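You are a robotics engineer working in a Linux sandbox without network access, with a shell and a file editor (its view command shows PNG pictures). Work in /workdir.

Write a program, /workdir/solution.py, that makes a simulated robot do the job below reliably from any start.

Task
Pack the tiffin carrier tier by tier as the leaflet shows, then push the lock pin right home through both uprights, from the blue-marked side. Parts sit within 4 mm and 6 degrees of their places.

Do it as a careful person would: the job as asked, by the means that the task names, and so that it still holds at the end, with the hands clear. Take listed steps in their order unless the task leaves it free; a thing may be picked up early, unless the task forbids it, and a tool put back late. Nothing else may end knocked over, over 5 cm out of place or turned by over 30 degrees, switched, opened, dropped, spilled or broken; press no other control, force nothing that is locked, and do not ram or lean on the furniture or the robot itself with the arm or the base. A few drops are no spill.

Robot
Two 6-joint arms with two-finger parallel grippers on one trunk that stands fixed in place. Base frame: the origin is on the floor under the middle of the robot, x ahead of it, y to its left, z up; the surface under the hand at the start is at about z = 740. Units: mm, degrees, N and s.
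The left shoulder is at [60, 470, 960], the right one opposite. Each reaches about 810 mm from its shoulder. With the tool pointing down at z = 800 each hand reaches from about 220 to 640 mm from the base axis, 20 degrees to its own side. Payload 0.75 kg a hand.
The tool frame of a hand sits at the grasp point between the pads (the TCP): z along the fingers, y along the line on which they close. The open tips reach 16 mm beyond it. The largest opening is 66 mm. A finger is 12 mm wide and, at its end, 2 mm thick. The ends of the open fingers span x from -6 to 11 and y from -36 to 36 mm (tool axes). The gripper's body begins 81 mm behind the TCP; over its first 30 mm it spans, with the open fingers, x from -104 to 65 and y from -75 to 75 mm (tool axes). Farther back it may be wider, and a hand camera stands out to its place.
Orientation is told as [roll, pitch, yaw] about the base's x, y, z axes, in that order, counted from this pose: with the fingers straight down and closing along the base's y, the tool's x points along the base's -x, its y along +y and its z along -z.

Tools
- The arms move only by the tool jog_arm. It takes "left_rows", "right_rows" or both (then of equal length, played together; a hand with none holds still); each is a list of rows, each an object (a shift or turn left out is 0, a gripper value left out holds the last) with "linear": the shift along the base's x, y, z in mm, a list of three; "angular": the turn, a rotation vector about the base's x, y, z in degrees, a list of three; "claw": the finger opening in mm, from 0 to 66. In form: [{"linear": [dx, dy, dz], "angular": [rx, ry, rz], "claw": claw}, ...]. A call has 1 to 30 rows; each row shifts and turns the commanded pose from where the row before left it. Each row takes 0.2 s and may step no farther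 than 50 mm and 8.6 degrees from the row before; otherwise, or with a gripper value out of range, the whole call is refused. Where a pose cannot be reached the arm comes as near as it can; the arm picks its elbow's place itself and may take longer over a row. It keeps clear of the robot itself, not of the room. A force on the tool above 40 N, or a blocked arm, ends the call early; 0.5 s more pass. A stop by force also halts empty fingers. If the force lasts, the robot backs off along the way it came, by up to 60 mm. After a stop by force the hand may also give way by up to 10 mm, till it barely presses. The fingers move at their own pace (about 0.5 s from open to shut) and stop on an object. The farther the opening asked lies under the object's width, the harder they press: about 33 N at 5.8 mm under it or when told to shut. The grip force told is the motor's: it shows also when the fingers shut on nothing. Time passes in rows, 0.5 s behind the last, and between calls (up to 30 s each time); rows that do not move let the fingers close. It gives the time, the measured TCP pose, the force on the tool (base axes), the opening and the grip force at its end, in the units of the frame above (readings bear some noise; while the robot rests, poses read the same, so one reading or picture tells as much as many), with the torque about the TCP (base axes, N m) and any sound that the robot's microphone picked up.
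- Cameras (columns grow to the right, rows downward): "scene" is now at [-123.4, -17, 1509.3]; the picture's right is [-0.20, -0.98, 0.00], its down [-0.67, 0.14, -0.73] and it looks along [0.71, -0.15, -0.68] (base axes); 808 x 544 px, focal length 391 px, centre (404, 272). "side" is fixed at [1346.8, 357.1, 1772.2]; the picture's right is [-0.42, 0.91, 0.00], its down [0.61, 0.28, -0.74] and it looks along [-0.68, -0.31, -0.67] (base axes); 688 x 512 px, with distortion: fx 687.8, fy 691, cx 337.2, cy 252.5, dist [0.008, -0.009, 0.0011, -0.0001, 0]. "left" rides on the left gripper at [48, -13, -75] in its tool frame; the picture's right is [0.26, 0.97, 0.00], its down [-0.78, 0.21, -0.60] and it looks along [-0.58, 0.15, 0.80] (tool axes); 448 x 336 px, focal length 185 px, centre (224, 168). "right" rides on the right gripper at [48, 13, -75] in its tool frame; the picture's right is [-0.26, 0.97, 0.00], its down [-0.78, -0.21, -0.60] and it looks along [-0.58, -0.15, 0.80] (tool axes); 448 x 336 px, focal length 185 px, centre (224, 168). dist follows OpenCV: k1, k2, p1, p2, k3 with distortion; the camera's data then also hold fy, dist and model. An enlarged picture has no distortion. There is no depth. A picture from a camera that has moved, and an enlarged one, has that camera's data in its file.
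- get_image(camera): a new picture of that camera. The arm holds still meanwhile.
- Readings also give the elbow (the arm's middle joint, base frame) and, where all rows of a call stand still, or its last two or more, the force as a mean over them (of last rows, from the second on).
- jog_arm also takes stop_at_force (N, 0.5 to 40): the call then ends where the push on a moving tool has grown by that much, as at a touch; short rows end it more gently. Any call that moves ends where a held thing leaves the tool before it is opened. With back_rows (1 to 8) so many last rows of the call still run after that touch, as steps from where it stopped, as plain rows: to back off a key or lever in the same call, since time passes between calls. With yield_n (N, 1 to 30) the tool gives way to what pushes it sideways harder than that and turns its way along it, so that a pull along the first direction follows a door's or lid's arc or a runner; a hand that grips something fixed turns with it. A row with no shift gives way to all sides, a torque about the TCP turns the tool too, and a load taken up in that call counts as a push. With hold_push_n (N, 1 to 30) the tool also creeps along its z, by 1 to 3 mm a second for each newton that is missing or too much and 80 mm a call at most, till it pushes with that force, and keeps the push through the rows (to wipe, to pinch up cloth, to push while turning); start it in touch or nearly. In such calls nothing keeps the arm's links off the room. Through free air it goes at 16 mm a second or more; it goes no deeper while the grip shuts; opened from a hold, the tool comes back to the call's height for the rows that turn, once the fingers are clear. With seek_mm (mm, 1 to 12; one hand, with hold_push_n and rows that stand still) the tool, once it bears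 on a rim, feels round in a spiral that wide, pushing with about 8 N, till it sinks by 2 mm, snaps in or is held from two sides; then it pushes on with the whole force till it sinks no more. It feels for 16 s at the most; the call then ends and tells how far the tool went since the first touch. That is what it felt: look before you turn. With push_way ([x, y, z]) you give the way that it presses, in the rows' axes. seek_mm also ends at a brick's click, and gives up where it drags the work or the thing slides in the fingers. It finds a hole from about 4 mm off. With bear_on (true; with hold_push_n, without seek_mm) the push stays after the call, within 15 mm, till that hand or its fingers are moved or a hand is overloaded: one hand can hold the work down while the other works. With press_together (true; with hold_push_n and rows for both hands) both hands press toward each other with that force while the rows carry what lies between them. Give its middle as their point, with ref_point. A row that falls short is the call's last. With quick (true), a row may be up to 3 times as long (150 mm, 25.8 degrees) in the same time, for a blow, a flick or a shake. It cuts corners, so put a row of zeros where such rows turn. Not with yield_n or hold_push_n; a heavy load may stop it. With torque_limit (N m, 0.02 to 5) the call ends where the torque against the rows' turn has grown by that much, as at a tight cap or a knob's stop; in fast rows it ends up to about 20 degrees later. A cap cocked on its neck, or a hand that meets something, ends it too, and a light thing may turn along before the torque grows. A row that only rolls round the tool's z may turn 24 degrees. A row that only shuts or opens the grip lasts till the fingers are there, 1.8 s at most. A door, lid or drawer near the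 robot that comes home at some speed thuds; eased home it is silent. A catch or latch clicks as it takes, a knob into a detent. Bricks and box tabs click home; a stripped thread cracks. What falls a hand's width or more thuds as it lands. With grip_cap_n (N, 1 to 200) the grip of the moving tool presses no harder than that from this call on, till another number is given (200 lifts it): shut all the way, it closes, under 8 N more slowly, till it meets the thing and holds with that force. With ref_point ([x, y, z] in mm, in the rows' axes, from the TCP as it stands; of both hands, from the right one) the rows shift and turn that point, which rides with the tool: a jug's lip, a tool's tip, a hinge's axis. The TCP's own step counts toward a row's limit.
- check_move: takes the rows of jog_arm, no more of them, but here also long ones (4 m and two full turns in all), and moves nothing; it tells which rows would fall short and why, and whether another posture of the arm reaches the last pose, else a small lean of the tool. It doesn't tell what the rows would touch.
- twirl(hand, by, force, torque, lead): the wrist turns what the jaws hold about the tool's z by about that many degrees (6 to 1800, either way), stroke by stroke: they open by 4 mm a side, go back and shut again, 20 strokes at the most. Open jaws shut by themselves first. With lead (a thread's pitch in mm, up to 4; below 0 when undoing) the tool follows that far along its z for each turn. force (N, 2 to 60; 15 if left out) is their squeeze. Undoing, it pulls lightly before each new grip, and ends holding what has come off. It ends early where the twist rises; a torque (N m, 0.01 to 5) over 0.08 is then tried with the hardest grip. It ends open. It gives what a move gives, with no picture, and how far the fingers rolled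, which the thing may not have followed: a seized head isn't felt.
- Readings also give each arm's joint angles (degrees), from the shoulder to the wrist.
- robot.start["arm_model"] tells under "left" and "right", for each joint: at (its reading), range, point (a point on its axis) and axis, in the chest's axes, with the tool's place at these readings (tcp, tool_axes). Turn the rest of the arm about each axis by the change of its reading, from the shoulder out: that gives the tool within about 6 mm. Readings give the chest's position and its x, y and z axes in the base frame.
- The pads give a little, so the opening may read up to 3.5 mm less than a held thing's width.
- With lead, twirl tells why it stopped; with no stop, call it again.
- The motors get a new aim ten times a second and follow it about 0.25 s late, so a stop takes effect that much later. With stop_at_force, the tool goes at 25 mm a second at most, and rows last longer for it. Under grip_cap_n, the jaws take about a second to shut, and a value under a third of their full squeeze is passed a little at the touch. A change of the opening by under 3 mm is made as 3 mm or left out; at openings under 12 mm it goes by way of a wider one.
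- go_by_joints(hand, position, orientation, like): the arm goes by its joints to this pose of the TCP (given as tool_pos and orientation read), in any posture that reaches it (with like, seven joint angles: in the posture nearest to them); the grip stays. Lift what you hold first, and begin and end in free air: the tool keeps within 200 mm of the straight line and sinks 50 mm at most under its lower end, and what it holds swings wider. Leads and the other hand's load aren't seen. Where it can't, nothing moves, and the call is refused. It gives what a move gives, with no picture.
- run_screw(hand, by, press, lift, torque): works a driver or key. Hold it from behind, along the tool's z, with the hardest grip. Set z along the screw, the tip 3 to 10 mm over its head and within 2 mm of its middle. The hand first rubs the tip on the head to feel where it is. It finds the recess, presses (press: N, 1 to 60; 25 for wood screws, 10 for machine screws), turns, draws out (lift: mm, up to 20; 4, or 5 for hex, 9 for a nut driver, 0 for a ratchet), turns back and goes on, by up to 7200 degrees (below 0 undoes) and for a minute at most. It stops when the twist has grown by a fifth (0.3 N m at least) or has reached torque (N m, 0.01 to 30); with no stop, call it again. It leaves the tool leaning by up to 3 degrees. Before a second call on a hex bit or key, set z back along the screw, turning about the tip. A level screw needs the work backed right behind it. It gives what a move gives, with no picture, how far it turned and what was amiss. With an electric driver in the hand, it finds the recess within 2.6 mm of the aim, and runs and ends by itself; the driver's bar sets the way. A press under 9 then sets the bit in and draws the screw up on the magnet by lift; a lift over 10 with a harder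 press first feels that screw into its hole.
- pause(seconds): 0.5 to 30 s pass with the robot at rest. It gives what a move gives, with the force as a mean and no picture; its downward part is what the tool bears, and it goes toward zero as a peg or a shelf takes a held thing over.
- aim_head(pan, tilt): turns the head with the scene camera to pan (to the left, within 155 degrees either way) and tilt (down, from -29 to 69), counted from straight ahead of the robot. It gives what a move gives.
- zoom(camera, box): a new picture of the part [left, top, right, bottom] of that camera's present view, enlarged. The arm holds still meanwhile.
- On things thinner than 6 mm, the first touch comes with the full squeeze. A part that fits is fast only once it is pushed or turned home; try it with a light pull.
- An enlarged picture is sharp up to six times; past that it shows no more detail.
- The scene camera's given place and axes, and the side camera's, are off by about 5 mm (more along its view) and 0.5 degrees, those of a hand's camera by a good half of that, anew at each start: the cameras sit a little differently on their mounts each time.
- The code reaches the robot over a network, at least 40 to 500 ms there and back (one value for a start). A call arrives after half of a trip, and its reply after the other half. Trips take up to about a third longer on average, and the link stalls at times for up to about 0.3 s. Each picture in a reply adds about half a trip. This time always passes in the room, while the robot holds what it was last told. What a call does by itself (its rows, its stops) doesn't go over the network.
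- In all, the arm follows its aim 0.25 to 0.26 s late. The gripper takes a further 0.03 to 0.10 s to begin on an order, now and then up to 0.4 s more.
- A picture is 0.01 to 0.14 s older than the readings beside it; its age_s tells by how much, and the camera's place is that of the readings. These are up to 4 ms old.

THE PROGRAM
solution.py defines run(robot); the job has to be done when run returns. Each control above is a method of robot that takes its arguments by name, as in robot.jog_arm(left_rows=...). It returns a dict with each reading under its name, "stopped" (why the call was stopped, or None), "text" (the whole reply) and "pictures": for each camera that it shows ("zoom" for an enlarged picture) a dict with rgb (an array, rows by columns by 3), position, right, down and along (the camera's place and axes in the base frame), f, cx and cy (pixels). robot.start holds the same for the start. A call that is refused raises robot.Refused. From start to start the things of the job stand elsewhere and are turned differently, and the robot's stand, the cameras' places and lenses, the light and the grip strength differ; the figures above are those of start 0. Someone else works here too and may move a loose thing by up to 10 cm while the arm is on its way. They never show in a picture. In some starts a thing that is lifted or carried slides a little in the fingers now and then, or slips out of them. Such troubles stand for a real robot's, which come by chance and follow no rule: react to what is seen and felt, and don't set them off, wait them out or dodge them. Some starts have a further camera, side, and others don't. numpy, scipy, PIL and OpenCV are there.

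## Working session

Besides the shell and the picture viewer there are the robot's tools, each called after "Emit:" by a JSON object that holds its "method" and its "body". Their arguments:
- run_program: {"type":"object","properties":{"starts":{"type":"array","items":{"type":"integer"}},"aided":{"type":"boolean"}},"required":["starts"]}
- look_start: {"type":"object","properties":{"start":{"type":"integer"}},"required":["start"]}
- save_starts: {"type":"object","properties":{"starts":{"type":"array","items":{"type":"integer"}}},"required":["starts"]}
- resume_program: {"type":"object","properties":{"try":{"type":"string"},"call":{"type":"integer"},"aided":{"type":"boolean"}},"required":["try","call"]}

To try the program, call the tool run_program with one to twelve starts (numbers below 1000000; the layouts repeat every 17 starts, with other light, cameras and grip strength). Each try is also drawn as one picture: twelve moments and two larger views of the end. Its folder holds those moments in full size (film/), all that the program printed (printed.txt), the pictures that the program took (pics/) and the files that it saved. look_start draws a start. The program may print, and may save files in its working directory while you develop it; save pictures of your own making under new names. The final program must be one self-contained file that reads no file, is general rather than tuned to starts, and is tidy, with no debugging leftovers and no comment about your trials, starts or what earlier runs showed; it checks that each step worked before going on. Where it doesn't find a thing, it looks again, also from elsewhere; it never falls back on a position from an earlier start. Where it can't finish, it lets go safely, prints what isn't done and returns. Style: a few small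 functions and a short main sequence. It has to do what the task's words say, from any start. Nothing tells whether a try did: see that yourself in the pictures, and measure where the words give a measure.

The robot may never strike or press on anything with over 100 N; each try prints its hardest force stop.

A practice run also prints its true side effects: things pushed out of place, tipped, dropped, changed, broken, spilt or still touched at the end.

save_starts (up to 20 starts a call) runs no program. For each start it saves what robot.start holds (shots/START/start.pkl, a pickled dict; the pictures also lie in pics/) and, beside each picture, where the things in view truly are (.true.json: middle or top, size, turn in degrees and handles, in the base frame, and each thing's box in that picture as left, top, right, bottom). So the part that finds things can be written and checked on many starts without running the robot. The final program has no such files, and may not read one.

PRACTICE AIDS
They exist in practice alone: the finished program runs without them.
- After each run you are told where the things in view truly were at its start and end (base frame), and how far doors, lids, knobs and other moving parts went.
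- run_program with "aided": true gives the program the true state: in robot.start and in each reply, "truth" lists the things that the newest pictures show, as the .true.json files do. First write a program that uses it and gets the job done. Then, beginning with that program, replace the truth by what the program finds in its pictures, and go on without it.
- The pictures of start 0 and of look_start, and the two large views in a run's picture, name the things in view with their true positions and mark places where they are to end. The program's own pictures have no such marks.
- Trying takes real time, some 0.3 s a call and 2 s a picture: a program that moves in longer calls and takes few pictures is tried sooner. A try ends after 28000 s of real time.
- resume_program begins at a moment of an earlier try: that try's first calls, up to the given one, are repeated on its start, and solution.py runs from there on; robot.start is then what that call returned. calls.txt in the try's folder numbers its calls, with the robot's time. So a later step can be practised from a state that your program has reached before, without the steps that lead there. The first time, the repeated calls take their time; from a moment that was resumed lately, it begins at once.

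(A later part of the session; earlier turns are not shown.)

```bash
cd /workdir && cat src/b_vision.py; ls runs | tail -5; ls runs/021*
```

```text
# --------------------------------------------------------------------- vision

Fit = namedtuple('Fit', 'pose score count weight pull')
CHANNELS = np.float32([[1 / 3, 1 / 3, 1 / 3], [0.9, -0.9, 0], [0.45, 0.45, -0.9]]).T
RANDOM = np.random.default_rng(0)


def camera_pose(data):
    left, _, right = np.linalg.svd(np.c_[data['right'], data['down'], data['along']])
    out = pose(*data['position'])
    out[:3, :3] = left @ right
    return out


class Picture:
    """A picture with its contrast-normalised gradients. Points are given in the camera's frame."""

    def __init__(self, data):
        self.rgb = np.asarray(data['rgb'], np.float32)
        self.focal, self.centre = data['f'], np.array([data['cx'], data['cy']])
        self.size = np.array(self.rgb.shape[1::-1])
        image = cv2.GaussianBlur(self.rgb, (0, 0), 1.0) @ CHANNELS
        level = 8 * (cv2.GaussianBlur(image[..., 0], (0, 0), 5) + 0.3 * image[..., 0].mean() + 1)[..., None]
        self.gradient = cv2.Sobel(image, -1, 1, 0) / level, cv2.Sobel(image, -1, 0, 1) / level
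        self.pyramid = []

    def project(self, points):
        return points[..., :2] / np.maximum(points[..., 2:], 1) * self.focal + self.centre

    def sample(self, image, points):
        """An image of this picture's size, read where the points show; zero outside."""
        return cv2.remap(image, (self.project(points) - 0.5).astype(np.float32), None, cv2.INTER_LINEAR)

    def outline(self, shape, frame):
        image = np.zeros(self.rgb.shape[:2], np.uint8)
        for block in shape.blocks:
            pixels = np.clip(self.project(apply(frame, block)), -9000, 9000).astype(np.int32)
            cv2.fillConvexPoly(image, cv2.convexHull(pixels), 1)
        return image

    def across(self, frame, points, tangents):
        """The pixels of edge samples and the edge normals there."""
        pixels = self.project(apply(frame, points))
        along = self.project(apply(frame, points + 0.1 * tangents)) - pixels
        return pixels, along[..., ::-1] * (-1, 1) / (norm(along, axis=-1, keepdims=True) + 1e-9)

    def edge_map(self, level):
        """Edge evidence in eight directions, at the size halved so many times."""
        if not self.pyramid:
            angles = np.arange(8, dtype=np.float32) * np.pi / 8
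            slopes = np.dstack([norm(self.gradient[0] * np.cos(a) + self.gradient[1] * np.sin(a), axis=2)
                                for a in angles])
            top = slopes.max(2, keepdims=True)
            evidence = (slopes / (top + 1e-6)) ** 8 * top ** 2 / (top ** 2 + 0.025 ** 2)
            for _ in range(5):
                near, far = (cv2.GaussianBlur(evidence, (0, 0), blur) for blur in (1.2, 4))
                self.pyramid.append(near - 0.6 * far)
                evidence = cv2.pyrDown(evidence)
        return self.pyramid[level]

    def evidence(self, pixels, normals, level):
        edges = self.edge_map(level)
        pixels = np.clip(pixels / 2 ** level, 0, np.array(edges.shape[1::-1]) - 1).astype(int)
        direction = np.round(np.arctan2(normals[..., 1], normals[..., 0]) * 8 / np.pi).astype(int) % 8
        return edges[pixels[..., 1], pixels[..., 0], direction].mean(-1)

    def nearest_edges(self, pixels, normals, reach):
        """How far along each normal an edge lies, and how well it agrees (0 to 1)."""
        steps = np.arange(-int(2.5 * reach + 2), int(2.5 * reach + 2) + 1)
        slope = 0
        for aside in (-2, 0, 2):
            row = pixels + aside * normals[:, ::-1] * (1, -1) - 0.5
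            grid = (row[:, None] + steps[:, None] * normals[:, None]).astype(np.float32)
            for gradient, part in zip(self.gradient, normals.T):
                slope = slope + cv2.remap(gradient, grid, None, cv2.INTER_LINEAR) * part[:, None, None] / 3
        slope = norm(slope, axis=2)
        before, here, after = slope[:, :-2], slope[:, 1:-1], slope[:, 2:]
        offset = steps[1:-1] + np.clip(0.5 * (before - after) / (before - 2 * here + after - 1e-9), -0.5, 0.5)
        weight = (here >= before) * (here > after) * here ** 2 / (here ** 2 + 0.02 ** 2)
        weight *= np.exp(-0.5 * (offset / reach) ** 2)
        best = np.arange(len(pixels)), weight.argmax(1)
        return offset[best], weight[best]


def visible(picture, shape, frame, blockers):
    """The samples of a shape that show in the picture; blockers are pairs of shape and pose."""
    points = shape.edges(position(inv(frame)))
    seen = apply(frame, points)
    pixels = picture.project(seen)
    shown = np.flatnonzero((seen[:, 2] > 15) & (pixels > 3).all(1) & (pixels < picture.size - 3).all(1))
    for blocker, place in blockers:
        rays = seen[shown] / norm(seen[shown], axis=1, keepdims=True)
        if (norm(np.cross(rays, position(place)), axis=1) < blocker.size).any():
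            shown = shown[~blocker.hides(apply(inv(place), seen[shown]), position(inv(place)))]
    return points[shown], shape.tangents[shown]


def search(picture, points, tangents, start, spread):
    """Cross-entropy search, coarse to fine, for the pose at which the samples lie on edges."""
    root = np.linalg.cholesky(spread)
    some = RANDOM.permutation(len(points))[:160]
    points, tangents = points[some], tangents[some]
    moved = picture.project(apply(start @ poses(root.T), points)) - picture.project(apply(start, points))
    coarsest = int(np.clip(np.log2(np.sqrt((moved ** 2).sum((0, 2)).mean()) / 3.5), 0, 4))
    mean, cov = np.zeros(6), np.eye(6)
    for level in np.repeat(np.arange(coarsest, -1, -1), 3):
        normals = picture.across(start @ pose(*root @ mean), points, tangents)[1]
        tries = RANDOM.multivariate_normal(mean, cov, 600)
        score = picture.evidence(picture.project(apply(start @ poses(tries @ root.T), points)), normals, level)
        best = tries[np.argsort(0.005 * abs(score.max()) * (tries ** 2).sum(1) - score)[:30]]
        mean, cov = best.mean(0), 1.6 * np.cov(best.T) + 0.05 * cov
    return start @ pose(*root @ mean)


def spin(picture, points, tangents, start, reach):
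    """The pose turned about its own z, within reach, so that most samples lie on edges."""
    frames = start @ poses(np.arange(-reach, reach, 0.7)[:, None] * np.eye(6)[5])
    return frames[picture.evidence(*picture.across(frames, points, tangents), 1).argmax()]


def refine(picture, points, tangents, frame, start, spread):
    """Gauss-Newton steps on the distances to the nearest edges. Edges that tell the heading weigh in the score."""
    for reach in (3, 2.5, 2, 1.5, 1.5, 1.5):
        pixels, normals = picture.across(frame, points, tangents)
        offset, weight = picture.nearest_edges(pixels, normals, reach)
        nudged = picture.project(apply(frame @ poses(0.01 * np.eye(6)), points))
        slope = ((nudged - pixels) * normals).sum(2) / 0.01
        scale = picture.focal / apply(frame, points)[:, 2]
        trust = weight * min(0.2, 30 / len(points)) / (0.5 ** 2 + (0.15 * scale) ** 2)
        turning = np.average(weight, weights=slope[5] ** 2 + 1e-3)
        score = min(weight.mean(), (weight.mean() + turning) / 2)
        fit = Fit(frame, score, len(points), slope * trust @ slope.T, slope * trust @ offset)
        frame = frame @ pose(*solve(fit.weight + inv(spread), fit.pull - solve(spread, twist(start, frame))))
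    return fit


def fit_floor(frame):
    """The spread that is left in the best of fits: most along the line of sight, where only size tells."""
    sight = np.r_[0.01 * position(inv(frame)), 0, 0, 0]
    return np.diag(np.square(np.repeat((0.25, 0.15), 3))) + np.outer(sight, sight)


def fit_shape(picture, shape, start, spread, blockers, solid=True):
    """The best of the fits from the expected pose, from a search around it and from a sweep of the heading."""
    def samples(frame):
        return visible(picture, shape, frame, blockers + [(shape, frame)] * solid)

    def better(fit, frame):
        shown = samples(frame)
        other = refine(picture, *shown, frame, start, spread) if len(shown[0]) >= 25 else fit
        return other if other.score > fit.score else fit

    best = better(Fit(start, 0, 0, None, None), start)
    if best.count and (best.score < 0.7 or np.trace(spread - fit_floor(start)) > 12):
        best = better(best, search(picture, *samples(start), start, spread))
    if best.count and spread[5, 5] > 9 and len(samples(best.pose)[0]):
        best = better(best, spin(picture, *samples(best.pose), best.pose, 3 * np.sqrt(spread[5, 5])))
    return best


class TableView:
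    """A picture as the table would look from straight above, with the outlines of some known parts."""

    PITCH = 3.0
    GRID = np.dstack(np.meshgrid(np.arange(190, 961, PITCH), np.arange(-690, 691, PITCH), indexing='ij'))

    def __init__(self, picture, camera, parts):
        self.picture, self.camera = picture, camera
        self.outlines = {part: picture.outline(part.shape, inv(camera) @ part.pose()) for part in parts}
        colours = self.sample(picture.rgb, 0)[(abs(self.GRID - (490, 0)) < (200, 500)).all(2)]
        colours = np.log(colours[colours.any(1)] + 8)
        warm_first = np.argsort(colours[:, 2] - colours[:, 0])
        self.wood = np.median(colours[warm_first[len(colours) // 7:len(colours) // 2]], axis=0)

    def sample(self, image, height):
        points = np.dstack([self.GRID, np.full(self.GRID.shape[:2], TABLE + height)])
        return self.picture.sample(image, apply(inv(self.camera), points))

    def covered(self, parts, height=0, margin=9):
        image = sum((self.outlines.get(part, 0) for part in parts), np.zeros(self.picture.rgb.shape[:2], np.uint8))
        return cv2.dilate(self.sample(image, height), np.ones((2 * int(margin / self.PITCH) + 1,) * 2)) > 0

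    def colours(self, height):
        red, green, blue = np.moveaxis(np.log(self.sample(self.picture.rgb, height) + 8) - self.wood, 2, 0)
        return np.dstack([(red + green + blue) / 3, red - green, blue - green])

    def blobs(self, kind, raised):
        """Points on patches of the kind's colour and size, outside the known parts, the likeliest first."""
        radius, height = kind.blob[0], kind.blob[1] + raised
        slack = COLOUR_SLACK.get(kind.colour, (0.6, 0.2, 0.25))
        like = np.exp(-0.5 * (((self.colours(height) - kind.colour) / slack) ** 2).sum(2))
        like *= ~self.covered(self.outlines, height, margin=3)
        near, far = (cv2.GaussianBlur(like, (0, 0), share * radius / self.PITCH) for share in (0.7, 1.3))
        score = near - far
        peaks = (score == cv2.dilate(score, np.ones((7, 7)))) & (score > 0.015) & (self.GRID[..., 0] < 800)
        for place in self.GRID[peaks][np.argsort(-score[peaks])]:
            for _ in range(3):
                weight = (like > 0.3) * (norm(self.GRID - place, axis=2) < 1.5 * radius) + 1e-9 * near
                place = np.average(self.GRID, axis=(0, 1), weights=weight)
            yield np.r_[place, TABLE + height]

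    def tones(self):
        """Brightness, red over green and blue over red on the table's plane."""
        light, red, blue = np.moveaxis(cv2.medianBlur(self.colours(0).astype(np.float32), 3), 2, 0)
        return light, red, blue - red

    def cells(self, points):
        index = np.round((points[..., :2] - self.GRID[0, 0]) / self.PITCH).astype(int)
        return tuple(np.moveaxis(np.clip(index, 0, np.array(self.GRID.shape[:2]) - 1), -1, 0))

    def room(self, lifted, points):
        """For each grid point, how far the bare table reaches around it, without the lifted parts and up to the points."""
        light, red, cool = self.tones()
        bare = (light > -0.85) & (abs(red) < 0.25) & (cool > -0.43) & (cool < 0.32 + 0.3 * np.maximum(light, 0))
        bare &= cv2.morphologyEx(light, cv2.MORPH_GRADIENT, np.ones((3, 3))) < 0.3
        bare = cv2.medianBlur((bare | self.covered(lifted)).astype(np.uint8), 3)
        taken = np.zeros_like(bare)
        taken[self.cells(points)] = taken[[0, -1]] = taken[:, [0, -1]] = 1
        bare[cv2.dilate(taken, np.ones((5, 5))) > 0] = 0
        return cv2.distanceTransform(bare, cv2.DIST_L2, 5) * self.PITCH

    def basket(self):
        """Points on a box around the teal cloth, big enough for the basket that it lies in."""
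        _, red, blue = np.moveaxis(self.colours(70), 2, 0)
        teal = cv2.morphologyEx(np.uint8((red < -0.55) & (blue > 0.25)), cv2.MORPH_OPEN, np.ones((9, 9)))
        cloth = self.GRID[(teal > 0) & ~self.covered(self.outlines, 70)]
        if len(cloth) < 400:
            return np.zeros((0, 3))
        low, high = np.percentile(cloth, (1, 99), axis=0) + [(-60, -45), (60, 45)]
        return np.array(list(product(*np.linspace(low, high, 16).T, TABLE + np.array([40, 75, 110]))))

    def leaflet(self):
        """Points on a wall along the foot of the tall white things at the back."""
        light, _, cool = self.tones()
        white = np.uint8((light > -0.2) & (cool > 0.28) & (self.GRID[..., 0] > 640) & ~self.covered(self.outlines))
        for operation, size in ((cv2.MORPH_CLOSE, (3, 31)), (cv2.MORPH_OPEN, (15, 15))):
            white = cv2.morphologyEx(white, operation, np.ones(size))
        labels = cv2.connectedComponents(white)[1]
        tall = (np.isin(labels, labels[-30:]) & (labels > 0)).astype(np.uint8)
        foot = self.GRID[tall > cv2.erode(tall, np.ones((3, 3)))][::4]
        return np.array([(*place, TABLE + z) for place in foot for z in range(20, 261, 30)]).reshape(-1, 3)


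# ----------------------------------------------------------------- estimation

class Belief:
    """A Kalman filter over small corrections, six numbers to a key."""

    def __init__(self):
        self.slots, self.mean, self.cov = {}, np.zeros(0), np.zeros((0, 0))

    def __getitem__(self, key):
        return self.mean[self.slots[key]]

    def reset(self, key, spread):
        if key not in self.slots:
            self.slots[key] = slice(len(self.mean), len(self.mean) + 6)
            self.mean, self.cov = np.pad(self.mean, (0, 6)), np.pad(self.cov, (0, 6))
        self.drift(key, spread, keep=0)

    def drift(self, key, spread, keep=1.0):
        slot = self.slots[key]
        self.mean[slot] *= keep
        self.cov[slot] *= keep
        self.cov[:, slot] *= keep
        self.cov[slot, slot] += np.diag(np.square(spread))

    def slope(self, predict, keys):
        """How the predicted pose changes with each number of the state."""
        middle, slope = predict(), np.zeros((6, len(self.mean)))
        for key in set(keys):
            for i in range(self.slots[key].start, self.slots[key].stop):
                self.mean[i] += 0.01
                slope[:, i] = twist(middle, predict()) / 0.01
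                self.mean[i] -= 0.01
        return slope

    def spread(self, predict, keys):
        slope = self.slope(predict, keys)
        return slope @ self.cov @ slope.T

    def update(self, predict, keys, fit):
        """Take in a fit of the predicted pose."""
        damping = inv(np.eye(6) + fit.weight @ fit_floor(fit.pose))
< truncated lines 287-1842 >
....jpg
o0749.jpg
o0751.jpg
o0752.jpg
o0755.jpg
o0756.jpg
o0759.jpg
pics
printed.txt
rec.pkl
servo.pkl
solution.py

runs/021_start15:
calls.txt
cell0022.pkl
cell0066.pkl
cell0132.pkl
cell0174.pkl
cell0351.pkl
cell0592.pkl
film
film.png
log.txt
o0008.jpg
o0009.jpg
o0010.jpg
o0011.jpg
o0012.jpg
o0013.jpg
o0014.jpg
o0015.jpg
o0016.jpg
o0017.jpg
o0018.jpg
o0019.jpg
o0020.jpg
o0021.jpg
o0022.jpg
o0026.jpg
o0027.jpg
o0029.jpg
o0031.jpg
o0034.jpg
o0037.jpg
o0038.jpg
o0040.jpg
o0041.jpg
o0043.jpg
o0044.jpg
o0048.jpg
o0049.jpg
o0052.jpg
o0053.jpg
o0054.jpg
o0055.jpg
o0056.jpg
o0057.jpg
o0058.jpg
o0059.jpg
o0060.jpg
o0061.jpg
o0062.jpg
o0063.jpg
o0064.jpg
o0065.jpg
o0070.jpg
o0072.jpg
o0074.jpg
o0077.jpg
o0080.jpg
o0081.jpg
o0082.jpg
o0086.jpg
o0087.jpg
o0089.jpg
o0090.jpg
o0092.jpg
o0093.jpg
o0096.jpg
o0097.jpg
o0104.jpg
o0105.jpg
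o0107.jpg
o0109.jpg
o0113.jpg
o0116.jpg
o0117.jpg
o0118.jpg
o0121.jpg
o0122.jpg
o0124.jpg
o0125.jpg
o0127.jpg
o0128.jpg
o0131.jpg
o0132.jpg
o0136.jpg
o0138.jpg
o0141.jpg
o0144.jpg
o0147.jpg
o0148.jpg
o0150.jpg
o0151.jpg
o0153.jpg
o0154.jpg
o0158.jpg
o0159.jpg
o0162.jpg
o0163.jpg
o0164.jpg
o0165.jpg
o0166.jpg
o0167.jpg
o0168.jpg
o0169.jpg
o0170.jpg
o0171.jpg
o0172.jpg
o0173.jpg
o0178.jpg
o0180.jpg
o0182.jpg
o0185.jpg
o0187.jpg
o0188.jpg
o0189.jpg
o0193.jpg
o0194.jpg
o0199.jpg
o0200.jpg
o0202.jpg
o0203.jpg
o0206.jpg
o0207.jpg
o0213.jpg
o0215.jpg
o0217.jpg
o0220.jpg
o0223.jpg
o0224.jpg
o0225.jpg
o0228.jpg
o0229.jpg
o0231.jpg
o0232.jpg
o0234.jpg
o0235.jpg
o0237.jpg
o0238.jpg
o0241.jpg
o0242.jpg
o0249.jpg
o0251.jpg
o0253.jpg
o0256.jpg
o0258.jpg
o0259.jpg
o0260.jpg
o0262.jpg
o0263.jpg
o0265.jpg
o0266.jpg
o0268.jpg
o0269.jpg
o0271.jpg
o0272.jpg
o0275.jpg
o0276.jpg
o0281.jpg
o0284.jpg
o0286.jpg
o0289.jpg
o0292.jpg
o0293.jpg
o0294.jpg
o0297.jpg
o0298.jpg
o0301.jpg
o0302.jpg
o0304.jpg
o0305.jpg
o0308.jpg
o0309.jpg
o0314.jpg
o0317.jpg
o0319.jpg
o0326.jpg
o0329.jpg
o0330.jpg
o0331.jpg
o0334.jpg
o0335.jpg
o0337.jpg
o0338.jpg
o0340.jpg
o0341.jpg
o0346.jpg
o0347.jpg
o0350.jpg
o0351.jpg
o0356.jpg
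o0359.jpg
o0361.jpg
o0365.jpg
o0369.jpg
o0370.jpg
o0371.jpg
o0374.jpg
o0375.jpg
o0377.jpg
o0378.jpg
o0380.jpg
o0381.jpg
o0384.jpg
o0385.jpg
o0392.jpg
o0394.jpg
o0396.jpg
o0399.jpg
o0402.jpg
o0403.jpg
o0404.jpg
o0407.jpg
o0408.jpg
o0412.jpg
o0413.jpg
o0415.jpg
o0416.jpg
o0419.jpg
o0420.jpg
o0423.jpg
o0424.jpg
o0431.jpg
o0433.jpg
o0435.jpg
o0439.jpg
o0442.jpg
o0443.jpg
o0444.jpg
o0447.jpg
o0448.jpg
o0452.jpg
o0453.jpg
o0455.jpg
o0456.jpg
o0461.jpg
o0462.jpg
o0467.jpg
o0468.jpg
o0471.jpg
o0472.jpg
o0477.jpg
o0479.jpg
o0481.jpg
o0485.jpg
o0487.jpg
o0488.jpg
o0489.jpg
o0494.jpg
o0495.jpg
o0498.jpg
o0499.jpg
o0501.jpg
o0502.jpg
o0505.jpg
o0506.jpg
o0509.jpg
o0510.jpg
o0517.jpg
o0519.jpg
o0521.jpg
o0524.jpg
o0526.jpg
o0527.jpg
o0528.jpg
o0530.jpg
o0531.jpg
o0535.jpg
o0536.jpg
o0538.jpg
o0539.jpg
o0542.jpg
o0543.jpg
o0549.jpg
o0551.jpg
o0553.jpg
o0557.jpg
o0559.jpg
o0560.jpg
o0561.jpg
o0568.jpg
o0569.jpg
o0574.jpg
o0575.jpg
o0580.jpg
o0581.jpg
o0586.jpg
o0587.jpg
o0588.jpg
o0591.jpg
o0594.jpg
o0595.jpg
o0596.jpg
o0602.jpg
o0603.jpg
o0608.jpg
o0609.jpg
o0614.jpg
o0615.jpg
o0620.jpg
o0621.jpg
o0623.jpg
o0624.jpg
o0626.jpg
o0627.jpg
o0629.jpg
o0630.jpg
o0632.jpg
o0633.jpg
o0635.jpg
o0636.jpg
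o0638.jpg
o0639.jpg
o0642.jpg
o0643.jpg
o0646.jpg
pics
printed.txt
rec.pkl
servo.pkl
solution.py

runs/021_start4:
calls.txt
cell0021.pkl
cell0065.pkl
cell0107.pkl
cell0242.pkl
cell0328.pkl
cell0564.pkl
film
film.png
log.txt
o0008.jpg
o0009.jpg
o0010.jpg
o0011.jpg
o0012.jpg
o0013.jpg
o0014.jpg
o0015.jpg
o0016.jpg
o0017.jpg
o0018.jpg
o0019.jpg
o0020.jpg
o0021.jpg
o0025.jpg
o0026.jpg
o0028.jpg
o0030.jpg
o0033.jpg
o0036.jpg
o0037.jpg
o0039.jpg
o0040.jpg
o0042.jpg
o0043.jpg
o0047.jpg
o0048.jpg
o0051.jpg
o0052.jpg
o0053.jpg
o0054.jpg
o0055.jpg
o0056.jpg
o0057.jpg
o0058.jpg
o0059.jpg
o0060.jpg
o0061.jpg
o0062.jpg
o0063.jpg
o0064.jpg
o0069.jpg
o0071.jpg
o0073.jpg
o0076.jpg
o0078.jpg
o0079.jpg
o0081.jpg
o0082.jpg
o0084.jpg
o0085.jpg
o0089.jpg
o0090.jpg
o0093.jpg
o0094.jpg
o0095.jpg
o0096.jpg
o0097.jpg
o0098.jpg
o0099.jpg
o0100.jpg
o0101.jpg
o0102.jpg
o0103.jpg
o0104.jpg
o0105.jpg
o0106.jpg
o0111.jpg
o0113.jpg
o0115.jpg
o0122.jpg
o0124.jpg
o0125.jpg
o0126.jpg
o0129.jpg
o0130.jpg
o0133.jpg
o0134.jpg
o0136.jpg
o0137.jpg
o0140.jpg
o0141.jpg
o0148.jpg
o0149.jpg
o0154.jpg
o0156.jpg
o0159.jpg
o0162.jpg
o0163.jpg
o0164.jpg
o0167.jpg
o0168.jpg
o0171.jpg
o0172.jpg
o0177.jpg
o0178.jpg
o0182.jpg
o0183.jpg
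o0187.jpg
o0188.jpg
o0193.jpg
o0194.jpg
o0196.jpg
o0197.jpg
o0202.jpg
o0203.jpg
o0208.jpg
o0209.jpg
o0214.jpg
o0215.jpg
o0220.jpg
o0221.jpg
o0224.jpg
o0225.jpg
o0229.jpg
o0230.jpg
o0231.jpg
o0232.jpg
o0233.jpg
o0234.jpg
o0235.jpg
o0236.jpg
o0237.jpg
o0238.jpg
o0239.jpg
o0240.jpg
o0241.jpg
o0246.jpg
o0248.jpg
o0251.jpg
o0255.jpg
o0258.jpg
o0259.jpg
o0260.jpg
o0264.jpg
o0265.jpg
o0268.jpg
o0269.jpg
o0271.jpg
o0272.jpg
o0274.jpg
o0275.jpg
o0277.jpg
o0278.jpg
o0280.jpg
o0281.jpg
o0284.jpg
o0285.jpg
o0289.jpg
o0292.jpg
o0296.jpg
o0299.jpg
o0301.jpg
o0302.jpg
o0304.jpg
o0305.jpg
o0307.jpg
o0308.jpg
o0312.jpg
o0313.jpg
o0316.jpg
o0317.jpg
o0318.jpg
o0319.jpg
o0320.jpg
o0321.jpg
o0322.jpg
o0323.jpg
o0324.jpg
o0325.jpg
o0326.jpg
o0327.jpg
o0332.jpg
o0336.jpg
o0339.jpg
o0345.jpg
o0347.jpg
o0348.jpg
o0349.jpg
o0351.jpg
o0352.jpg
o0355.jpg
o0356.jpg
o0358.jpg
o0359.jpg
o0361.jpg
o0362.jpg
o0365.jpg
o0366.jpg
o0371.jpg
o0373.jpg
o0375.jpg
o0378.jpg
o0381.jpg
o0382.jpg
o0383.jpg
o0386.jpg
o0387.jpg
o0391.jpg
o0392.jpg
o0394.jpg
o0395.jpg
o0397.jpg
o0398.jpg
o0401.jpg
o0402.jpg
o0406.jpg
o0409.jpg
o0411.jpg
o0414.jpg
o0416.jpg
o0417.jpg
o0418.jpg
o0420.jpg
o0421.jpg
o0426.jpg
o0427.jpg
o0429.jpg
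o0430.jpg
o0432.jpg
o0433.jpg
o0436.jpg
o0437.jpg
o0444.jpg
o0446.jpg
o0448.jpg
o0452.jpg
o0454.jpg
o0455.jpg
o0456.jpg
o0459.jpg
o0460.jpg
o0465.jpg
o0466.jpg
o0468.jpg
o0469.jpg
o0474.jpg
o0475.jpg
o0480.jpg
o0481.jpg
o0486.jpg
o0487.jpg
o0490.jpg
o0491.jpg
o0494.jpg
o0495.jpg
o0499.jpg
o0501.jpg
o0503.jpg
o0506.jpg
o0508.jpg
o0509.jpg
o0510.jpg
o0512.jpg
o0513.jpg
o0518.jpg
o0519.jpg
o0521.jpg
o0522.jpg
o0524.jpg
o0525.jpg
o0528.jpg
o0529.jpg
o0533.jpg
o0535.jpg
o0537.jpg
o0540.jpg
o0542.jpg
o0543.jpg
o0545.jpg
o0546.jpg
o0548.jpg
o0549.jpg
o0553.jpg
o0554.jpg
o0557.jpg
o0558.jpg
o0559.jpg
o0560.jpg
o0561.jpg
o0562.jpg
o0563.jpg
o0568.jpg
o0570.jpg
o0572.jpg
o0575.jpg
o0577.jpg
o0578.jpg
o0579.jpg
o0583.jpg
o0584.jpg
o0586.jpg
o0587.jpg
o0589.jpg
o0590.jpg
o0595.jpg
o0596.jpg
o0599.jpg
o0600.jpg
o0605.jpg
o0608.jpg
o0610.jpg
o0613.jpg
o0616.jpg
o0617.jpg
o0618.jpg
o0621.jpg
o0622.jpg
o0627.jpg
o0628.jpg
o0630.jpg
o0631.jpg
o0634.jpg
o0635.jpg
o0642.jpg
o0644.jpg
o0646.jpg
o0649.jpg
o0651.jpg
o0652.jpg
o0653.jpg
o0657.jpg
o0658.jpg
o0660.jpg
o0661.jpg
o0663.jpg
o0664.jpg
o0669.jpg
o0670.jpg
o0675.jpg
o0676.jpg
o0680.jpg
o0681.jpg
o0684.jpg
o0685.jpg
o0690.jpg
o0693.jpg
o0695.jpg
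o0701.jpg
o0704.jpg
o0705.jpg
o0706.jpg
o0709.jpg
o0710.jpg
o0713.jpg
o0714.jpg
o0716.jpg
o0717.jpg
o0720.jpg
o0721.jpg
o0728.jpg
o0732.jpg
o0734.jpg
o0739.jpg
o0742.jpg
o0743.jpg
o0744.jpg
o0746.jpg
o0747.jpg
o0749.jpg
o0750.jpg
o0752.jpg
o0753.jpg
o0756.jpg
o0757.jpg
o0763.jpg
o0765.jpg
o0767.jpg
o0770.jpg
o0772.jpg
o0773.jpg
o0774.jpg
o0780.jpg
o0781.jpg
o0786.jpg
o0787.jpg
o0790.jpg
o0791.jpg
o0794.jpg
o0795.jpg
o0798.jpg
o0799.jpg
o0802.jpg
o0803.jpg
o0808.jpg
o0809.jpg
o0814.jpg
o0815.jpg
o0817.jpg
o0818.jpg
o0820.jpg
o0821.jpg
o0824.jpg
o0825.jpg
o0828.jpg
pics
printed.txt
rec.pkl
servo.pkl
solution.py

runs/021_start5:
calls.txt
cell0022.pkl
cell0065.pkl
cell0107.pkl
cell0192.pkl
cell0226.pkl
cell0270.pkl
cell0676.pkl
film
film.png
log.txt
o0008.jpg
o0009.jpg
o0010.jpg
o0011.jpg
o0012.jpg
o0013.jpg
o0014.jpg
o0015.jpg
o0016.jpg
o0017.jpg
o0018.jpg
o0019.jpg
o0020.jpg
o0021.jpg
o0022.jpg
o0026.jpg
o0027.jpg
o0029.jpg
o0031.jpg
o0034.jpg
o0036.jpg
o0037.jpg
o0039.jpg
o0040.jpg
o0042.jpg
o0043.jpg
o0047.jpg
o0048.jpg
o0051.jpg
o0052.jpg
o0053.jpg
o0054.jpg
o0055.jpg
o0056.jpg
o0057.jpg
o0058.jpg
o0059.jpg
o0060.jpg
o0061.jpg
o0062.jpg
o0063.jpg
o0064.jpg
o0069.jpg
o0071.jpg
o0073.jpg
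o0076.jpg
o0078.jpg
o0079.jpg
o0081.jpg
o0082.jpg
o0084.jpg
o0085.jpg
o0089.jpg
o0090.jpg
o0093.jpg
o0094.jpg
o0095.jpg
o0096.jpg
o0097.jpg
o0098.jpg
o0099.jpg
o0100.jpg
o0101.jpg
o0102.jpg
o0103.jpg
o0104.jpg
o0105.jpg
o0106.jpg
o0111.jpg
o0113.jpg
o0115.jpg
o0120.jpg
o0123.jpg
o0124.jpg
o0125.jpg
o0128.jpg
o0129.jpg
o0133.jpg
o0134.jpg
o0136.jpg
o0137.jpg
o0140.jpg
o0141.jpg
o0144.jpg
o0145.jpg
o0152.jpg
o0153.jpg
o0155.jpg
o0157.jpg
o0162.jpg
o0164.jpg
o0165.jpg
o0167.jpg
o0168.jpg
o0170.jpg
o0171.jpg
o0175.jpg
o0176.jpg
o0179.jpg
o0180.jpg
o0181.jpg
o0182.jpg
o0183.jpg
o0184.jpg
o0185.jpg
o0186.jpg
o0187.jpg
o0188.jpg
o0189.jpg
o0190.jpg
o0191.jpg
o0196.jpg
o0198.jpg
o0200.jpg
o0203.jpg
o0206.jpg
o0207.jpg
o0208.jpg
o0212.jpg
o0213.jpg
o0218.jpg
o0219.jpg
o0221.jpg
o0222.jpg
o0225.jpg
o0226.jpg
o0233.jpg
o0235.jpg
o0237.jpg
o0240.jpg
o0243.jpg
o0244.jpg
o0246.jpg
o0247.jpg
o0249.jpg
o0250.jpg
o0254.jpg
o0255.jpg
o0258.jpg
o0259.jpg
o0260.jpg
o0261.jpg
o0262.jpg
o0263.jpg
o0264.jpg
o0265.jpg
o0266.jpg
o0267.jpg
o0268.jpg
o0269.jpg
o0274.jpg
o0277.jpg
o0279.jpg
o0283.jpg
o0285.jpg
o0286.jpg
o0287.jpg
o0289.jpg
o0290.jpg
o0292.jpg
o0293.jpg
o0295.jpg
o0296.jpg
o0300.jpg
o0301.jpg
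o0304.jpg
o0305.jpg
o0309.jpg
o0311.jpg
o0313.jpg
o0318.jpg
o0321.jpg
o0322.jpg
o0323.jpg
o0326.jpg
o0327.jpg
o0330.jpg
o0331.jpg
o0333.jpg
o0334.jpg
o0337.jpg
o0338.jpg
o0341.jpg
o0342.jpg
o0349.jpg
o0351.jpg
o0353.jpg
o0356.jpg
o0358.jpg
o0359.jpg
o0360.jpg
o0362.jpg
o0363.jpg
o0367.jpg
o0368.jpg
o0370.jpg
o0371.jpg
o0374.jpg
o0375.jpg
o0382.jpg
o0384.jpg
o0386.jpg
o0389.jpg
o0391.jpg
o0392.jpg
o0393.jpg
o0395.jpg
o0396.jpg
o0401.jpg
o0402.jpg
o0404.jpg
o0405.jpg
o0409.jpg
o0410.jpg
o0413.jpg
o0414.jpg
o0420.jpg
o0422.jpg
o0424.jpg
o0427.jpg
o0429.jpg
o0430.jpg
o0431.jpg
o0433.jpg
o0434.jpg
o0436.jpg
o0437.jpg
o0439.jpg
o0440.jpg
o0443.jpg
o0444.jpg
o0448.jpg
o0450.jpg
o0452.jpg
o0456.jpg
o0459.jpg
o0460.jpg
o0461.jpg
o0463.jpg
o0464.jpg
o0469.jpg
o0470.jpg
o0472.jpg
o0473.jpg
o0475.jpg
o0476.jpg
o0479.jpg
o0480.jpg
o0487.jpg
o0489.jpg
o0491.jpg
o0494.jpg
o0497.jpg
o0498.jpg
o0499.jpg
o0501.jpg
o0502.jpg
o0507.jpg
o0508.jpg
o0510.jpg
o0511.jpg
o0513.jpg
o0514.jpg
o0517.jpg
o0518.jpg
o0525.jpg
o0527.jpg
o0529.jpg
o0532.jpg
o0534.jpg
o0535.jpg
o0536.jpg
o0539.jpg
o0540.jpg
o0545.jpg
o0546.jpg
o0548.jpg
o0549.jpg
o0552.jpg
o0553.jpg
o0556.jpg
o0557.jpg
o0561.jpg
o0563.jpg
o0565.jpg
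o0568.jpg
o0570.jpg
o0571.jpg
o0572.jpg
o0575.jpg
o0576.jpg
o0580.jpg
o0581.jpg
o0583.jpg
o0584.jpg
o0589.jpg
o0590.jpg
o0593.jpg
o0594.jpg
o0601.jpg
o0604.jpg
o0606.jpg
o0609.jpg
o0611.jpg
o0612.jpg
o0613.jpg
o0615.jpg
o0616.jpg
o0618.jpg
o0619.jpg
o0621.jpg
o0622.jpg
o0624.jpg
o0625.jpg
o0628.jpg
o0629.jpg
o0635.jpg
o0637.jpg
o0639.jpg
o0642.jpg
o0644.jpg
o0645.jpg
o0646.jpg
o0652.jpg
o0653.jpg
o0658.jpg
o0659.jpg
o0664.jpg
o0665.jpg
o0670.jpg
o0671.jpg
o0672.jpg
o0675.jpg
o0678.jpg
o0679.jpg
o0680.jpg
o0684.jpg
o0685.jpg
o0687.jpg
o0688.jpg
o0690.jpg
o0691.jpg
o0693.jpg
o0694.jpg
o0699.jpg
o0700.jpg
o0702.jpg
o0703.jpg
o0705.jpg
o0706.jpg
o0709.jpg
o0710.jpg
o0713.jpg
pics
printed.txt
rec.pkl
servo.pkl
solution.py

runs/021_start6:
calls.txt
cell0022.pkl
cell0065.pkl
cell0108.pkl
cell0226.pkl
cell0340.pkl
cell0542.pkl
cell0667.pkl
film
film.png
log.txt
o0008.jpg
o0009.jpg
o0010.jpg
o0011.jpg
o0012.jpg
o0013.jpg
o0014.jpg
o0015.jpg
o0016.jpg
o0017.jpg
o0018.jpg
o0019.jpg
o0020.jpg
o0021.jpg
o0022.jpg
o0026.jpg
o0027.jpg
o0029.jpg
o0031.jpg
o0034.jpg
o0036.jpg
o0037.jpg
o0039.jpg
o0040.jpg
o0042.jpg
o0043.jpg
o0047.jpg
o0048.jpg
o0051.jpg
o0052.jpg
o0053.jpg
o0054.jpg
o0055.jpg
o0056.jpg
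o0057.jpg
o0058.jpg
o0059.jpg
o0060.jpg
o0061.jpg
o0062.jpg
o0063.jpg
o0064.jpg
o0069.jpg
o0071.jpg
o0073.jpg
o0076.jpg
o0079.jpg
o0080.jpg
o0082.jpg
o0083.jpg
o0085.jpg
o0086.jpg
o0090.jpg
o0091.jpg
o0094.jpg
o0095.jpg
o0096.jpg
o0097.jpg
o0098.jpg
o0099.jpg
o0100.jpg
o0101.jpg
o0102.jpg
o0103.jpg
o0104.jpg
o0105.jpg
o0106.jpg
o0107.jpg
o0112.jpg
o0114.jpg
o0116.jpg
o0119.jpg
o0122.jpg
o0123.jpg
o0124.jpg
o0126.jpg
o0127.jpg
o0131.jpg
o0132.jpg
o0134.jpg
o0135.jpg
o0137.jpg
o0138.jpg
o0141.jpg
o0142.jpg
o0149.jpg
o0150.jpg
o0152.jpg
o0154.jpg
o0157.jpg
o0159.jpg
o0160.jpg
o0161.jpg
o0164.jpg
o0165.jpg
o0170.jpg
o0171.jpg
o0175.jpg
o0176.jpg
o0178.jpg
o0179.jpg
o0181.jpg
o0182.jpg
o0185.jpg
o0186.jpg
o0190.jpg
o0192.jpg
o0194.jpg
o0197.jpg
o0199.jpg
o0200.jpg
o0202.jpg
o0203.jpg
o0205.jpg
o0206.jpg
o0210.jpg
o0211.jpg
o0214.jpg
o0215.jpg
o0216.jpg
o0217.jpg
o0218.jpg
o0219.jpg
o0220.jpg
o0221.jpg
o0222.jpg
o0223.jpg
o0224.jpg
o0225.jpg
o0230.jpg
o0232.jpg
o0234.jpg
o0237.jpg
o0240.jpg
o0241.jpg
o0242.jpg
o0245.jpg
o0246.jpg
o0249.jpg
o0250.jpg
o0252.jpg
o0253.jpg
o0256.jpg
o0257.jpg
o0263.jpg
o0265.jpg
o0267.jpg
o0270.jpg
o0273.jpg
o0274.jpg
o0275.jpg
o0277.jpg
o0278.jpg
o0280.jpg
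o0281.jpg
o0283.jpg
o0284.jpg
o0287.jpg
o0288.jpg
o0295.jpg
o0297.jpg
o0299.jpg
o0302.jpg
o0304.jpg
o0305.jpg
o0306.jpg
o0308.jpg
o0309.jpg
o0311.jpg
o0312.jpg
o0314.jpg
o0315.jpg
o0318.jpg
o0319.jpg
o0326.jpg
o0328.jpg
o0331.jpg
o0332.jpg
o0333.jpg
o0334.jpg
o0335.jpg
o0336.jpg
o0337.jpg
o0338.jpg
o0340.jpg
o0344.jpg
o0346.jpg
o0348.jpg
o0351.jpg
o0353.jpg
o0354.jpg
o0355.jpg
o0357.jpg
o0358.jpg
o0360.jpg
o0361.jpg
o0363.jpg
o0364.jpg
o0367.jpg
o0368.jpg
o0375.jpg
o0377.jpg
o0379.jpg
o0384.jpg
o0386.jpg
o0387.jpg
o0388.jpg
o0391.jpg
o0392.jpg
o0396.jpg
o0397.jpg
o0399.jpg
o0400.jpg
o0405.jpg
o0406.jpg
o0409.jpg
o0410.jpg
o0413.jpg
o0414.jpg
o0418.jpg
o0421.jpg
o0423.jpg
o0426.jpg
o0429.jpg
o0430.jpg
o0431.jpg
o0433.jpg
o0434.jpg
o0439.jpg
o0440.jpg
o0443.jpg
o0444.jpg
o0446.jpg
o0447.jpg
o0450.jpg
o0451.jpg
o0458.jpg
o0460.jpg
o0462.jpg
o0465.jpg
o0468.jpg
o0469.jpg
o0470.jpg
o0473.jpg
o0474.jpg
o0476.jpg
o0477.jpg
o0479.jpg
o0480.jpg
o0483.jpg
o0484.jpg
o0491.jpg
o0493.jpg
o0495.jpg
o0498.jpg
o0501.jpg
o0502.jpg
o0503.jpg
o0506.jpg
o0507.jpg
o0510.jpg
o0511.jpg
o0513.jpg
o0514.jpg
o0519.jpg
o0520.jpg
o0523.jpg
o0524.jpg
o0528.jpg
o0530.jpg
o0532.jpg
o0538.jpg
o0539.jpg
o0540.jpg
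o0542.jpg
o0546.jpg
o0548.jpg
o0550.jpg
o0555.jpg
o0557.jpg
o0558.jpg
o0559.jpg
o0562.jpg
o0563.jpg
o0567.jpg
o0568.jpg
o0570.jpg
o0571.jpg
o0574.jpg
o0575.jpg
o0582.jpg
o0584.jpg
o0586.jpg
o0592.jpg
o0595.jpg
o0596.jpg
o0597.jpg
o0599.jpg
o0600.jpg
o0605.jpg
o0606.jpg
o0608.jpg
o0609.jpg
o0611.jpg
o0612.jpg
o0615.jpg
o0616.jpg
o0622.jpg
o0624.jpg
o0626.jpg
o0629.jpg
o0633.jpg
o0635.jpg
o0636.jpg
o0637.jpg
o0643.jpg
o0644.jpg
o0649.jpg
o0650.jpg
o0655.jpg
o0656.jpg
o0661.jpg
o0662.jpg
o0663.jpg
o0666.jpg
o0669.jpg
o0670.jpg
o0671.jpg
o0677.jpg
o0678.jpg
o0683.jpg
o0684.jpg
o0689.jpg
o0690.jpg
o0695.jpg
o0696.jpg
o0701.jpg
o0702.jpg
o0705.jpg
o0706.jpg
o0710.jpg
o0711.jpg
o0713.jpg
o0714.jpg
o0716.jpg
o0717.jpg
o0720.jpg
o0721.jpg
o0726.jpg
o0727.jpg
o0730.jpg
o0731.jpg
o0735.jpg
o0736.jpg
o0740.jpg
o0741.jpg
o0744.jpg
o0745.jpg
o0747.jpg
o0748.jpg
o0751.jpg
o0752.jpg
o0755.jpg
pics
printed.txt
rec.pkl
servo.pkl
solution.py
```

```bash
cd /workdir && for s in 6 10 13; do echo == $s; grep -n "PRINT" runs/021_start$s/log.txt | cut -c1-200; done; sed -n 286,330p src/b_vision.py
```

```text
== 6
569:328  720 PRINT Looking again: the chutney pot is not under the hand
979:535 1151 PRINT Looking again: the right arm was stopped: stopped in row 6 (right hand): the held thing left the tool; the commanded pose is now the measured one
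1225:662 1393 PRINT Looking again: the lock pin cannot be lined up
1412:755 1531 PRINT The carrier is packed and locked.
== 10
555:352  547 PRINT Looking again: the left arm was stopped: stopped in row 5 (left hand): the held thing left the tool; the commanded pose is now the measured one
1075:616  962 PRINT Looking again: the right arm was stopped: stopped in row 9 (right hand): the held thing left the tool; the commanded pose is now the measured one
1103:636  996 PRINT Looking again: the right arm was stopped: stopped in row 6 (right hand): the held thing left the tool; the commanded pose is now the measured one
1489:823 1254 PRINT The carrier is packed and locked.
== 13
159:113  227 PRINT Looking again: the right arm was stopped: stopped in row 7 (right hand): the held thing left the tool; the commanded pose is now the measured one
194:140  270 PRINT Looking again: the right arm was stopped: stopped in row 6 (right hand): the held thing left the tool; the commanded pose is now the measured one
1288:679 1153 PRINT The carrier is packed and locked.
        damping = inv(np.eye(6) + fit.weight @ fit_floor(fit.pose))
        weight, pull = damping @ fit.weight, damping @ fit.pull
        prior = self.mean.copy()
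        for _ in range(2):
            slope = self.slope(predict, keys)
            gain = self.cov @ slope.T @ inv(np.eye(6) + weight @ slope @ self.cov @ slope.T)
            miss = slope @ (self.mean - prior) - twist(fit.pose, predict())
            self.mean = prior + gain @ (weight @ miss + pull)
        self.cov = self.cov - gain @ weight @ slope @ self.cov
        self.cov = (self.cov + self.cov.T) / 2


class Part:
    """A part that lies loose (no holder), is in a hand, or is packed on another part."""

    def __init__(self, kind, belief):
        self.kind, self.shape, self.belief = kind, kind.shape, belief
        self.holder, self.anchor, self.known, self.moves = None, np.eye(4), False, 0

    def set(self, frame, spread, holder=None):
        self.holder, self.known = holder, True
        self.anchor = inv(holder.pose()) @ frame if holder else frame
        self.belief.reset(self, spread * self.kind.freedom)

    def lose(self):
        self.holder, self.known = None, False

    def loosen(self, shift, turn):
        self.belief.drift(self, np.repeat((shift, turn), 3) * self.freedom())

    def root(self):
        """The part that this one is packed into in the end, or itself."""
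        return self.holder.root() if isinstance(self.holder, Part) else self

    def freedom(self):
        """A frame that stands flat on the table stays so, with all that is packed into it."""
        root = self.root()
        return self.kind.freedom * (FLAT if root.kind is FRAME and not root.holder and lean(root.pose()) < 2 else ANY)

    def pose(self):
        frame = self.anchor @ pose(*self.belief[self])
        return self.holder.pose() @ frame if self.holder else frame

    def keys(self):
        return [self] + (self.holder.keys() if self.holder else [])
```

```bash
cd /workdir && sed -n 965,985p runs/021_start6/log.txt | cut -c1-220; echo; sed -n 540,557p runs/021_start10/log.txt | cut -c1-220; echo;  sed -n 1060,1104p runs/021_start10/log.txt | cut -c1-220
```

```text
524 1128 PICK curry box
524 1128 PARK
525 1132  move right 4 to [287.2   5.  948.3] miss [-0.5 -1.2  0.9] [-0.  0. -0.] q [66. 35. 59. -2. 83. 67.] F [-0.2, -1.0, -5.6] o 32.6
525 1132   tight 15
525 1132   tight 6
526 1136  move right 13 to [ 455.  -150.4  864. ] miss [ 1.3 -1.5  0.9] [-0.2 -0.2 -0.1] q [39. 36. 75. -0. 68. 40.] F [1.0, 0.8, 3.2] o 32.6
527 1138  claw 31 32.6
528 1138    right/curry box True sc 0.84 n 146 d [ 0.2  0.6 -0.2  0.4 -0.1 -0. ] err [0.2 2.1 0.9] h0.1 l0.1/0
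529 1142  move right 6 to [ 454.3 -147.6  824.2] miss [0.8 1.2 1.1] [ 0.1 -0.2 -0.1] q [40. 39. 77. -1. 63. 41.] F [2.2, 0.0, 3.4] o 32.6
530 1142    right/curry box True sc 0.80 n 133 d [ 0.   0.4 -0.1  0.2  0.  -0.1] err [0.2 2.1 0.9] h0.1 l0.2/0
531 1145  move right 5 to [ 454.1 -148.6  788. ] miss [0.5 0.3 0. ] [ 0.1 -0.1 -0.1] q [40. 42. 78. -1. 58. 41.] F [0.4, 2.7, 3.6] o 32.6
532 1145    right/curry box True sc 0.74 n 125 d [-0.1 -0.1  0.1  0.2 -0.   0.1] err [0.2 2.2 0.9] h0.1 l0.4/0
533 1147  claw 0 13.8
534 1150 TEXT ['stopped in row 6 (right hand): the held thing left the tool; the commanded pose is now the measured one']
535 1151 PRINT Looking again: the right arm was stopped: stopped in row 6 (right hand): the held thing left the tool; the commanded pose is now the measured one
535 1151 REGROUP
535 1151 UNLOAD curry box
535 1151 PARK
535 1151 PARK
535 1151   tight 0
537 1161  move right 38 to [ 208.4 -599.5 1089.6] miss [-1.8  0.7 -0.3] [ 0.  -0.4  0. ] q [-43. -38. 118.  -0.  89.  -1.] F [4.0, -2.0, 4.1] o 0.0

345  537    left/yellow tier True sc 0.88 n 245 d [-0.4 -0.  -0.2  0.2 -0.1 -0. ] err [ 2.   6.8 -0.5] h0.7 l0.2/0
346  540  move left 5 to [292.6 347.2 788.9] miss [ 0.6  0.7 -1.2] [-0.  -0.  -0.2] q [-30.  10. 139.   1.  32.  63.] F [-0.7, -0.3, 3.8] o 17.6
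347  540    left/yellow tier True sc 0.88 n 166 d [-0.3  0.2 -0.2 -0.1  0.1  0. ] err [ 1.9  6.8 -0.5] h0.7 l0.1/0
348  541  claw 0 2.6
349  543  move left 5 to [294.7 347.  815.7] miss [ 1.7 -0.4  1.9] [-0.4 -0.2  0.1] q [-30.   5. 138.   1.  37.  63.] F [1.3, -1.0, -7.3] o 2.6
350  543    left/yellow tier True sc 0.88 n 139 d [ 1.6 -0.3 -0.7  0.5  0.1  1.6] err [1.2 6.7 0.1] h0.2 l0.3/0
350  543   choose yellow tier 2 ('0.2', 'yellow tier', 'left', 'lean 1', array([353.1, 349.6, 775.1]), array([359.7, -28.6, 787. ]), '60', 'in') 
350  543 PLAN ('0.2', 'yellow tier', 'left', 'lean 1', array([353.1, 349.6, 775.1]), array([359.7, -28.6, 787. ]), '60', 'in') cpu 0
350  543 PUT_IN yellow tier
350  543   tight 618
350  543   tight 345
350  543   tight 89
350  543   tight 11
350  543   tight 10
351  546 TEXT ['stopped in row 5 (left hand): the held thing left the tool; the commanded pose is now the measured one']
352  547 PRINT Looking again: the left arm was stopped: stopped in row 5 (left hand): the held thing left the tool; the commanded pose is now the measured one
352  547 REGROUP
352  547 UNLOAD yellow tier

609  951  move right 1 to [ 507.  -241.   788.1] miss [-1.7  1.3 -0.2] [ 0.1  0.2 -0.4] q [28. 41. 81. -3. 58. 31.] F [-1.8, 0.1, -4.3] o 30.4
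610  952  move right 1 to [ 510.3 -242.9  788.5] miss [ 1.6 -0.5  0.2] [-0.1 -0.3  0.1] q [27. 41. 81. -3. 58. 31.] F [1.8, 1.7, -4.5] o 30.4
611  954  move right 1 to [ 508.7 -241.7  788.8] miss [-0.   0.7  0.5] [ 0.  -0.1  0.1] q [28. 41. 81. -3. 58. 31.] F [2.5, 0.6, -5.4] o 30.4
612  955  claw 0 13.8
613  957  move right 5 to [ 505.6 -242.9  812.8] miss [-2.  -0.4 -1.7] [0.2 0.5 0.1] q [28. 38. 81. -3. 62. 31.] F [2.7, 1.1, -6.0] o 13.8
614  957    right/curry box True sc 0.71 n 120 d [ 0.  -0.9  0.7  0.1 -0.  -0. ] err [5.5 9.1 0.9] h0.3 l0.2/1
614  957   choose curry box 2 ('0.1', 'curry box', 'right', 'lean 0', array([ 503.3, -243. ,  773.9]), array([337.5, -14.4, 836.1]), '59', 'in') 
614  957 PLAN ('0.1', 'curry box', 'right', 'lean 0', array([ 503.3, -243. ,  773.9]), array([337.5, -14.4, 836.1]), '59', 'in') cpu 0
614  957 PUT_IN curry box
614  957   tight 172
614  957   tight 122
614  957   tight 96
614  957   tight 7
614  957   tight 7
615  961 TEXT ['stopped in row 9 (right hand): the held thing left the tool; the commanded pose is now the measured one']
616  962 PRINT Looking again: the right arm was stopped: stopped in row 9 (right hand): the held thing left the tool; the commanded pose is now the measured one
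616  962 REGROUP
616  962 UNLOAD curry box
616  962 PARK
616  962 PARK
616  962   tight 0
618  970  move right 33 to [ 209.3 -598.5 1088.4] miss [-0.7  1.6 -1.7] [-0.2 -0.1  0.1] q [-42. -38. 118.  -2.  90.   1.] F [5.4, -0.7, 3.7] o 0.0
619  970    scene/frame True sc 0.82 n 237 d [-0.1  0.5 -0.4  0.2  0.1  0.1] err [4.5 7.3 0.6] h0.3 l0.1/0
620  970    scene/lid True sc 0.89 n 163 d [ 0.4 -1.2  1.2  0.2  0.1 -0. ] err [ 5.2  9.5 -2. ] h5.0 l0.1/0
621  970    scene/curry box True sc 0.82 n 149 d [ 1.1  1.   1.2 -0.  -0.   0. ] err [ 4.4 11.2  4.7] h0.3 l6.3/6
622  970    scene/lock pin True sc 0.75 n 141 d [ 0.   0.1  0.1 -0.   0.1 -0. ] err [ 8.3  5.8 -3. ] h-0.6 l0.1/90
624  970    find scene curry box [ 509.4 -239.4  745. ] x1 True sc 0.85 0.85 0.85 n 152 d [ 0.3 -4.7  7.8  0.  -0.3 32.8] err [ 8.   8.1 -1.9] h-0.0 l0.0/0
624  970 SURVEY missing [] fences 1767
624  970   choose curry box 2 ('0.1', 'curry box', 'right', 'lean 0', array([ 509.9, -239. ,  747.1]), array([337.5, -14.4, 836. ]), '59', 'in') 
624  970 PLAN ('0.1', 'curry box', 'right', 'lean 0', array([ 509.9, -239. ,  747.1]), array([337.5, -14.4, 836. ]), '59', 'in') cpu 0
624  970 PICK curry box
624  970 PARK
624  970   tight 0
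626  984  move right 37 to [ 512.6 -237.4  857.6] miss [ 0.2  1.5 -2.6] [ 0.3  0.  -0.1] q [28. 36. 76. -3. 69. 29.] F [-10.6, -6.7, 0.5] o 0.0
627  985  claw 31 31.0
628  985    right/curry box True sc 0.86 n 145 d [-0.8 -2.   3.2  0.2 -0.1  0.2] err [6.1 8.9 0.4] h0.1 l0.1/0
629  987  move right 5 to [ 509.5 -237.3  820.1] miss [-0.9  0.9 -2.4] [-0.2  0.4 -0.4] q [28. 38. 79. -3. 63. 28.] F [-4.6, -2.3, 1.5] o 31.0
630  987    right/curry box True sc 0.78 n 133 d [-0.1  0.3  0.6  0.3  0.1  0. ] err [6.  8.9 0.6] h0.1 l0.2/0
631  990  move right 5 to [ 510.8 -237.9  789.6] miss [0.5 0.2 1.8] [-0.  -0.1  0.2] q [28. 41. 80. -3. 59. 29.] F [2.0, 0.2, 2.7] o 31.0
632  990    right/curry box True sc 0.72 n 125 d [-0.1 -0.3  0.2  0.1  0.1  0.1] err [5.8 8.9 0.7] h0.1 l0.3/0
633  991  move right 1 to [ 510.6 -237.7  788.2] miss [0.5 0.4 0.3] [ 0.1  0.1 -0.2] q [28. 41. 80. -3. 59. 28.] F [1.3, -0.1, 3.4] o 31.0
634  992  claw 0 13.8
635  994 TEXT ['stopped in row 6 (right hand): the held thing left the tool; the commanded pose is now the measured one']
636  996 PRINT Looking again: the right arm was stopped: stopped in row 6 (right hand): the held thing left the tool; the commanded pose is now the measured one
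636  996 REGROUP
```

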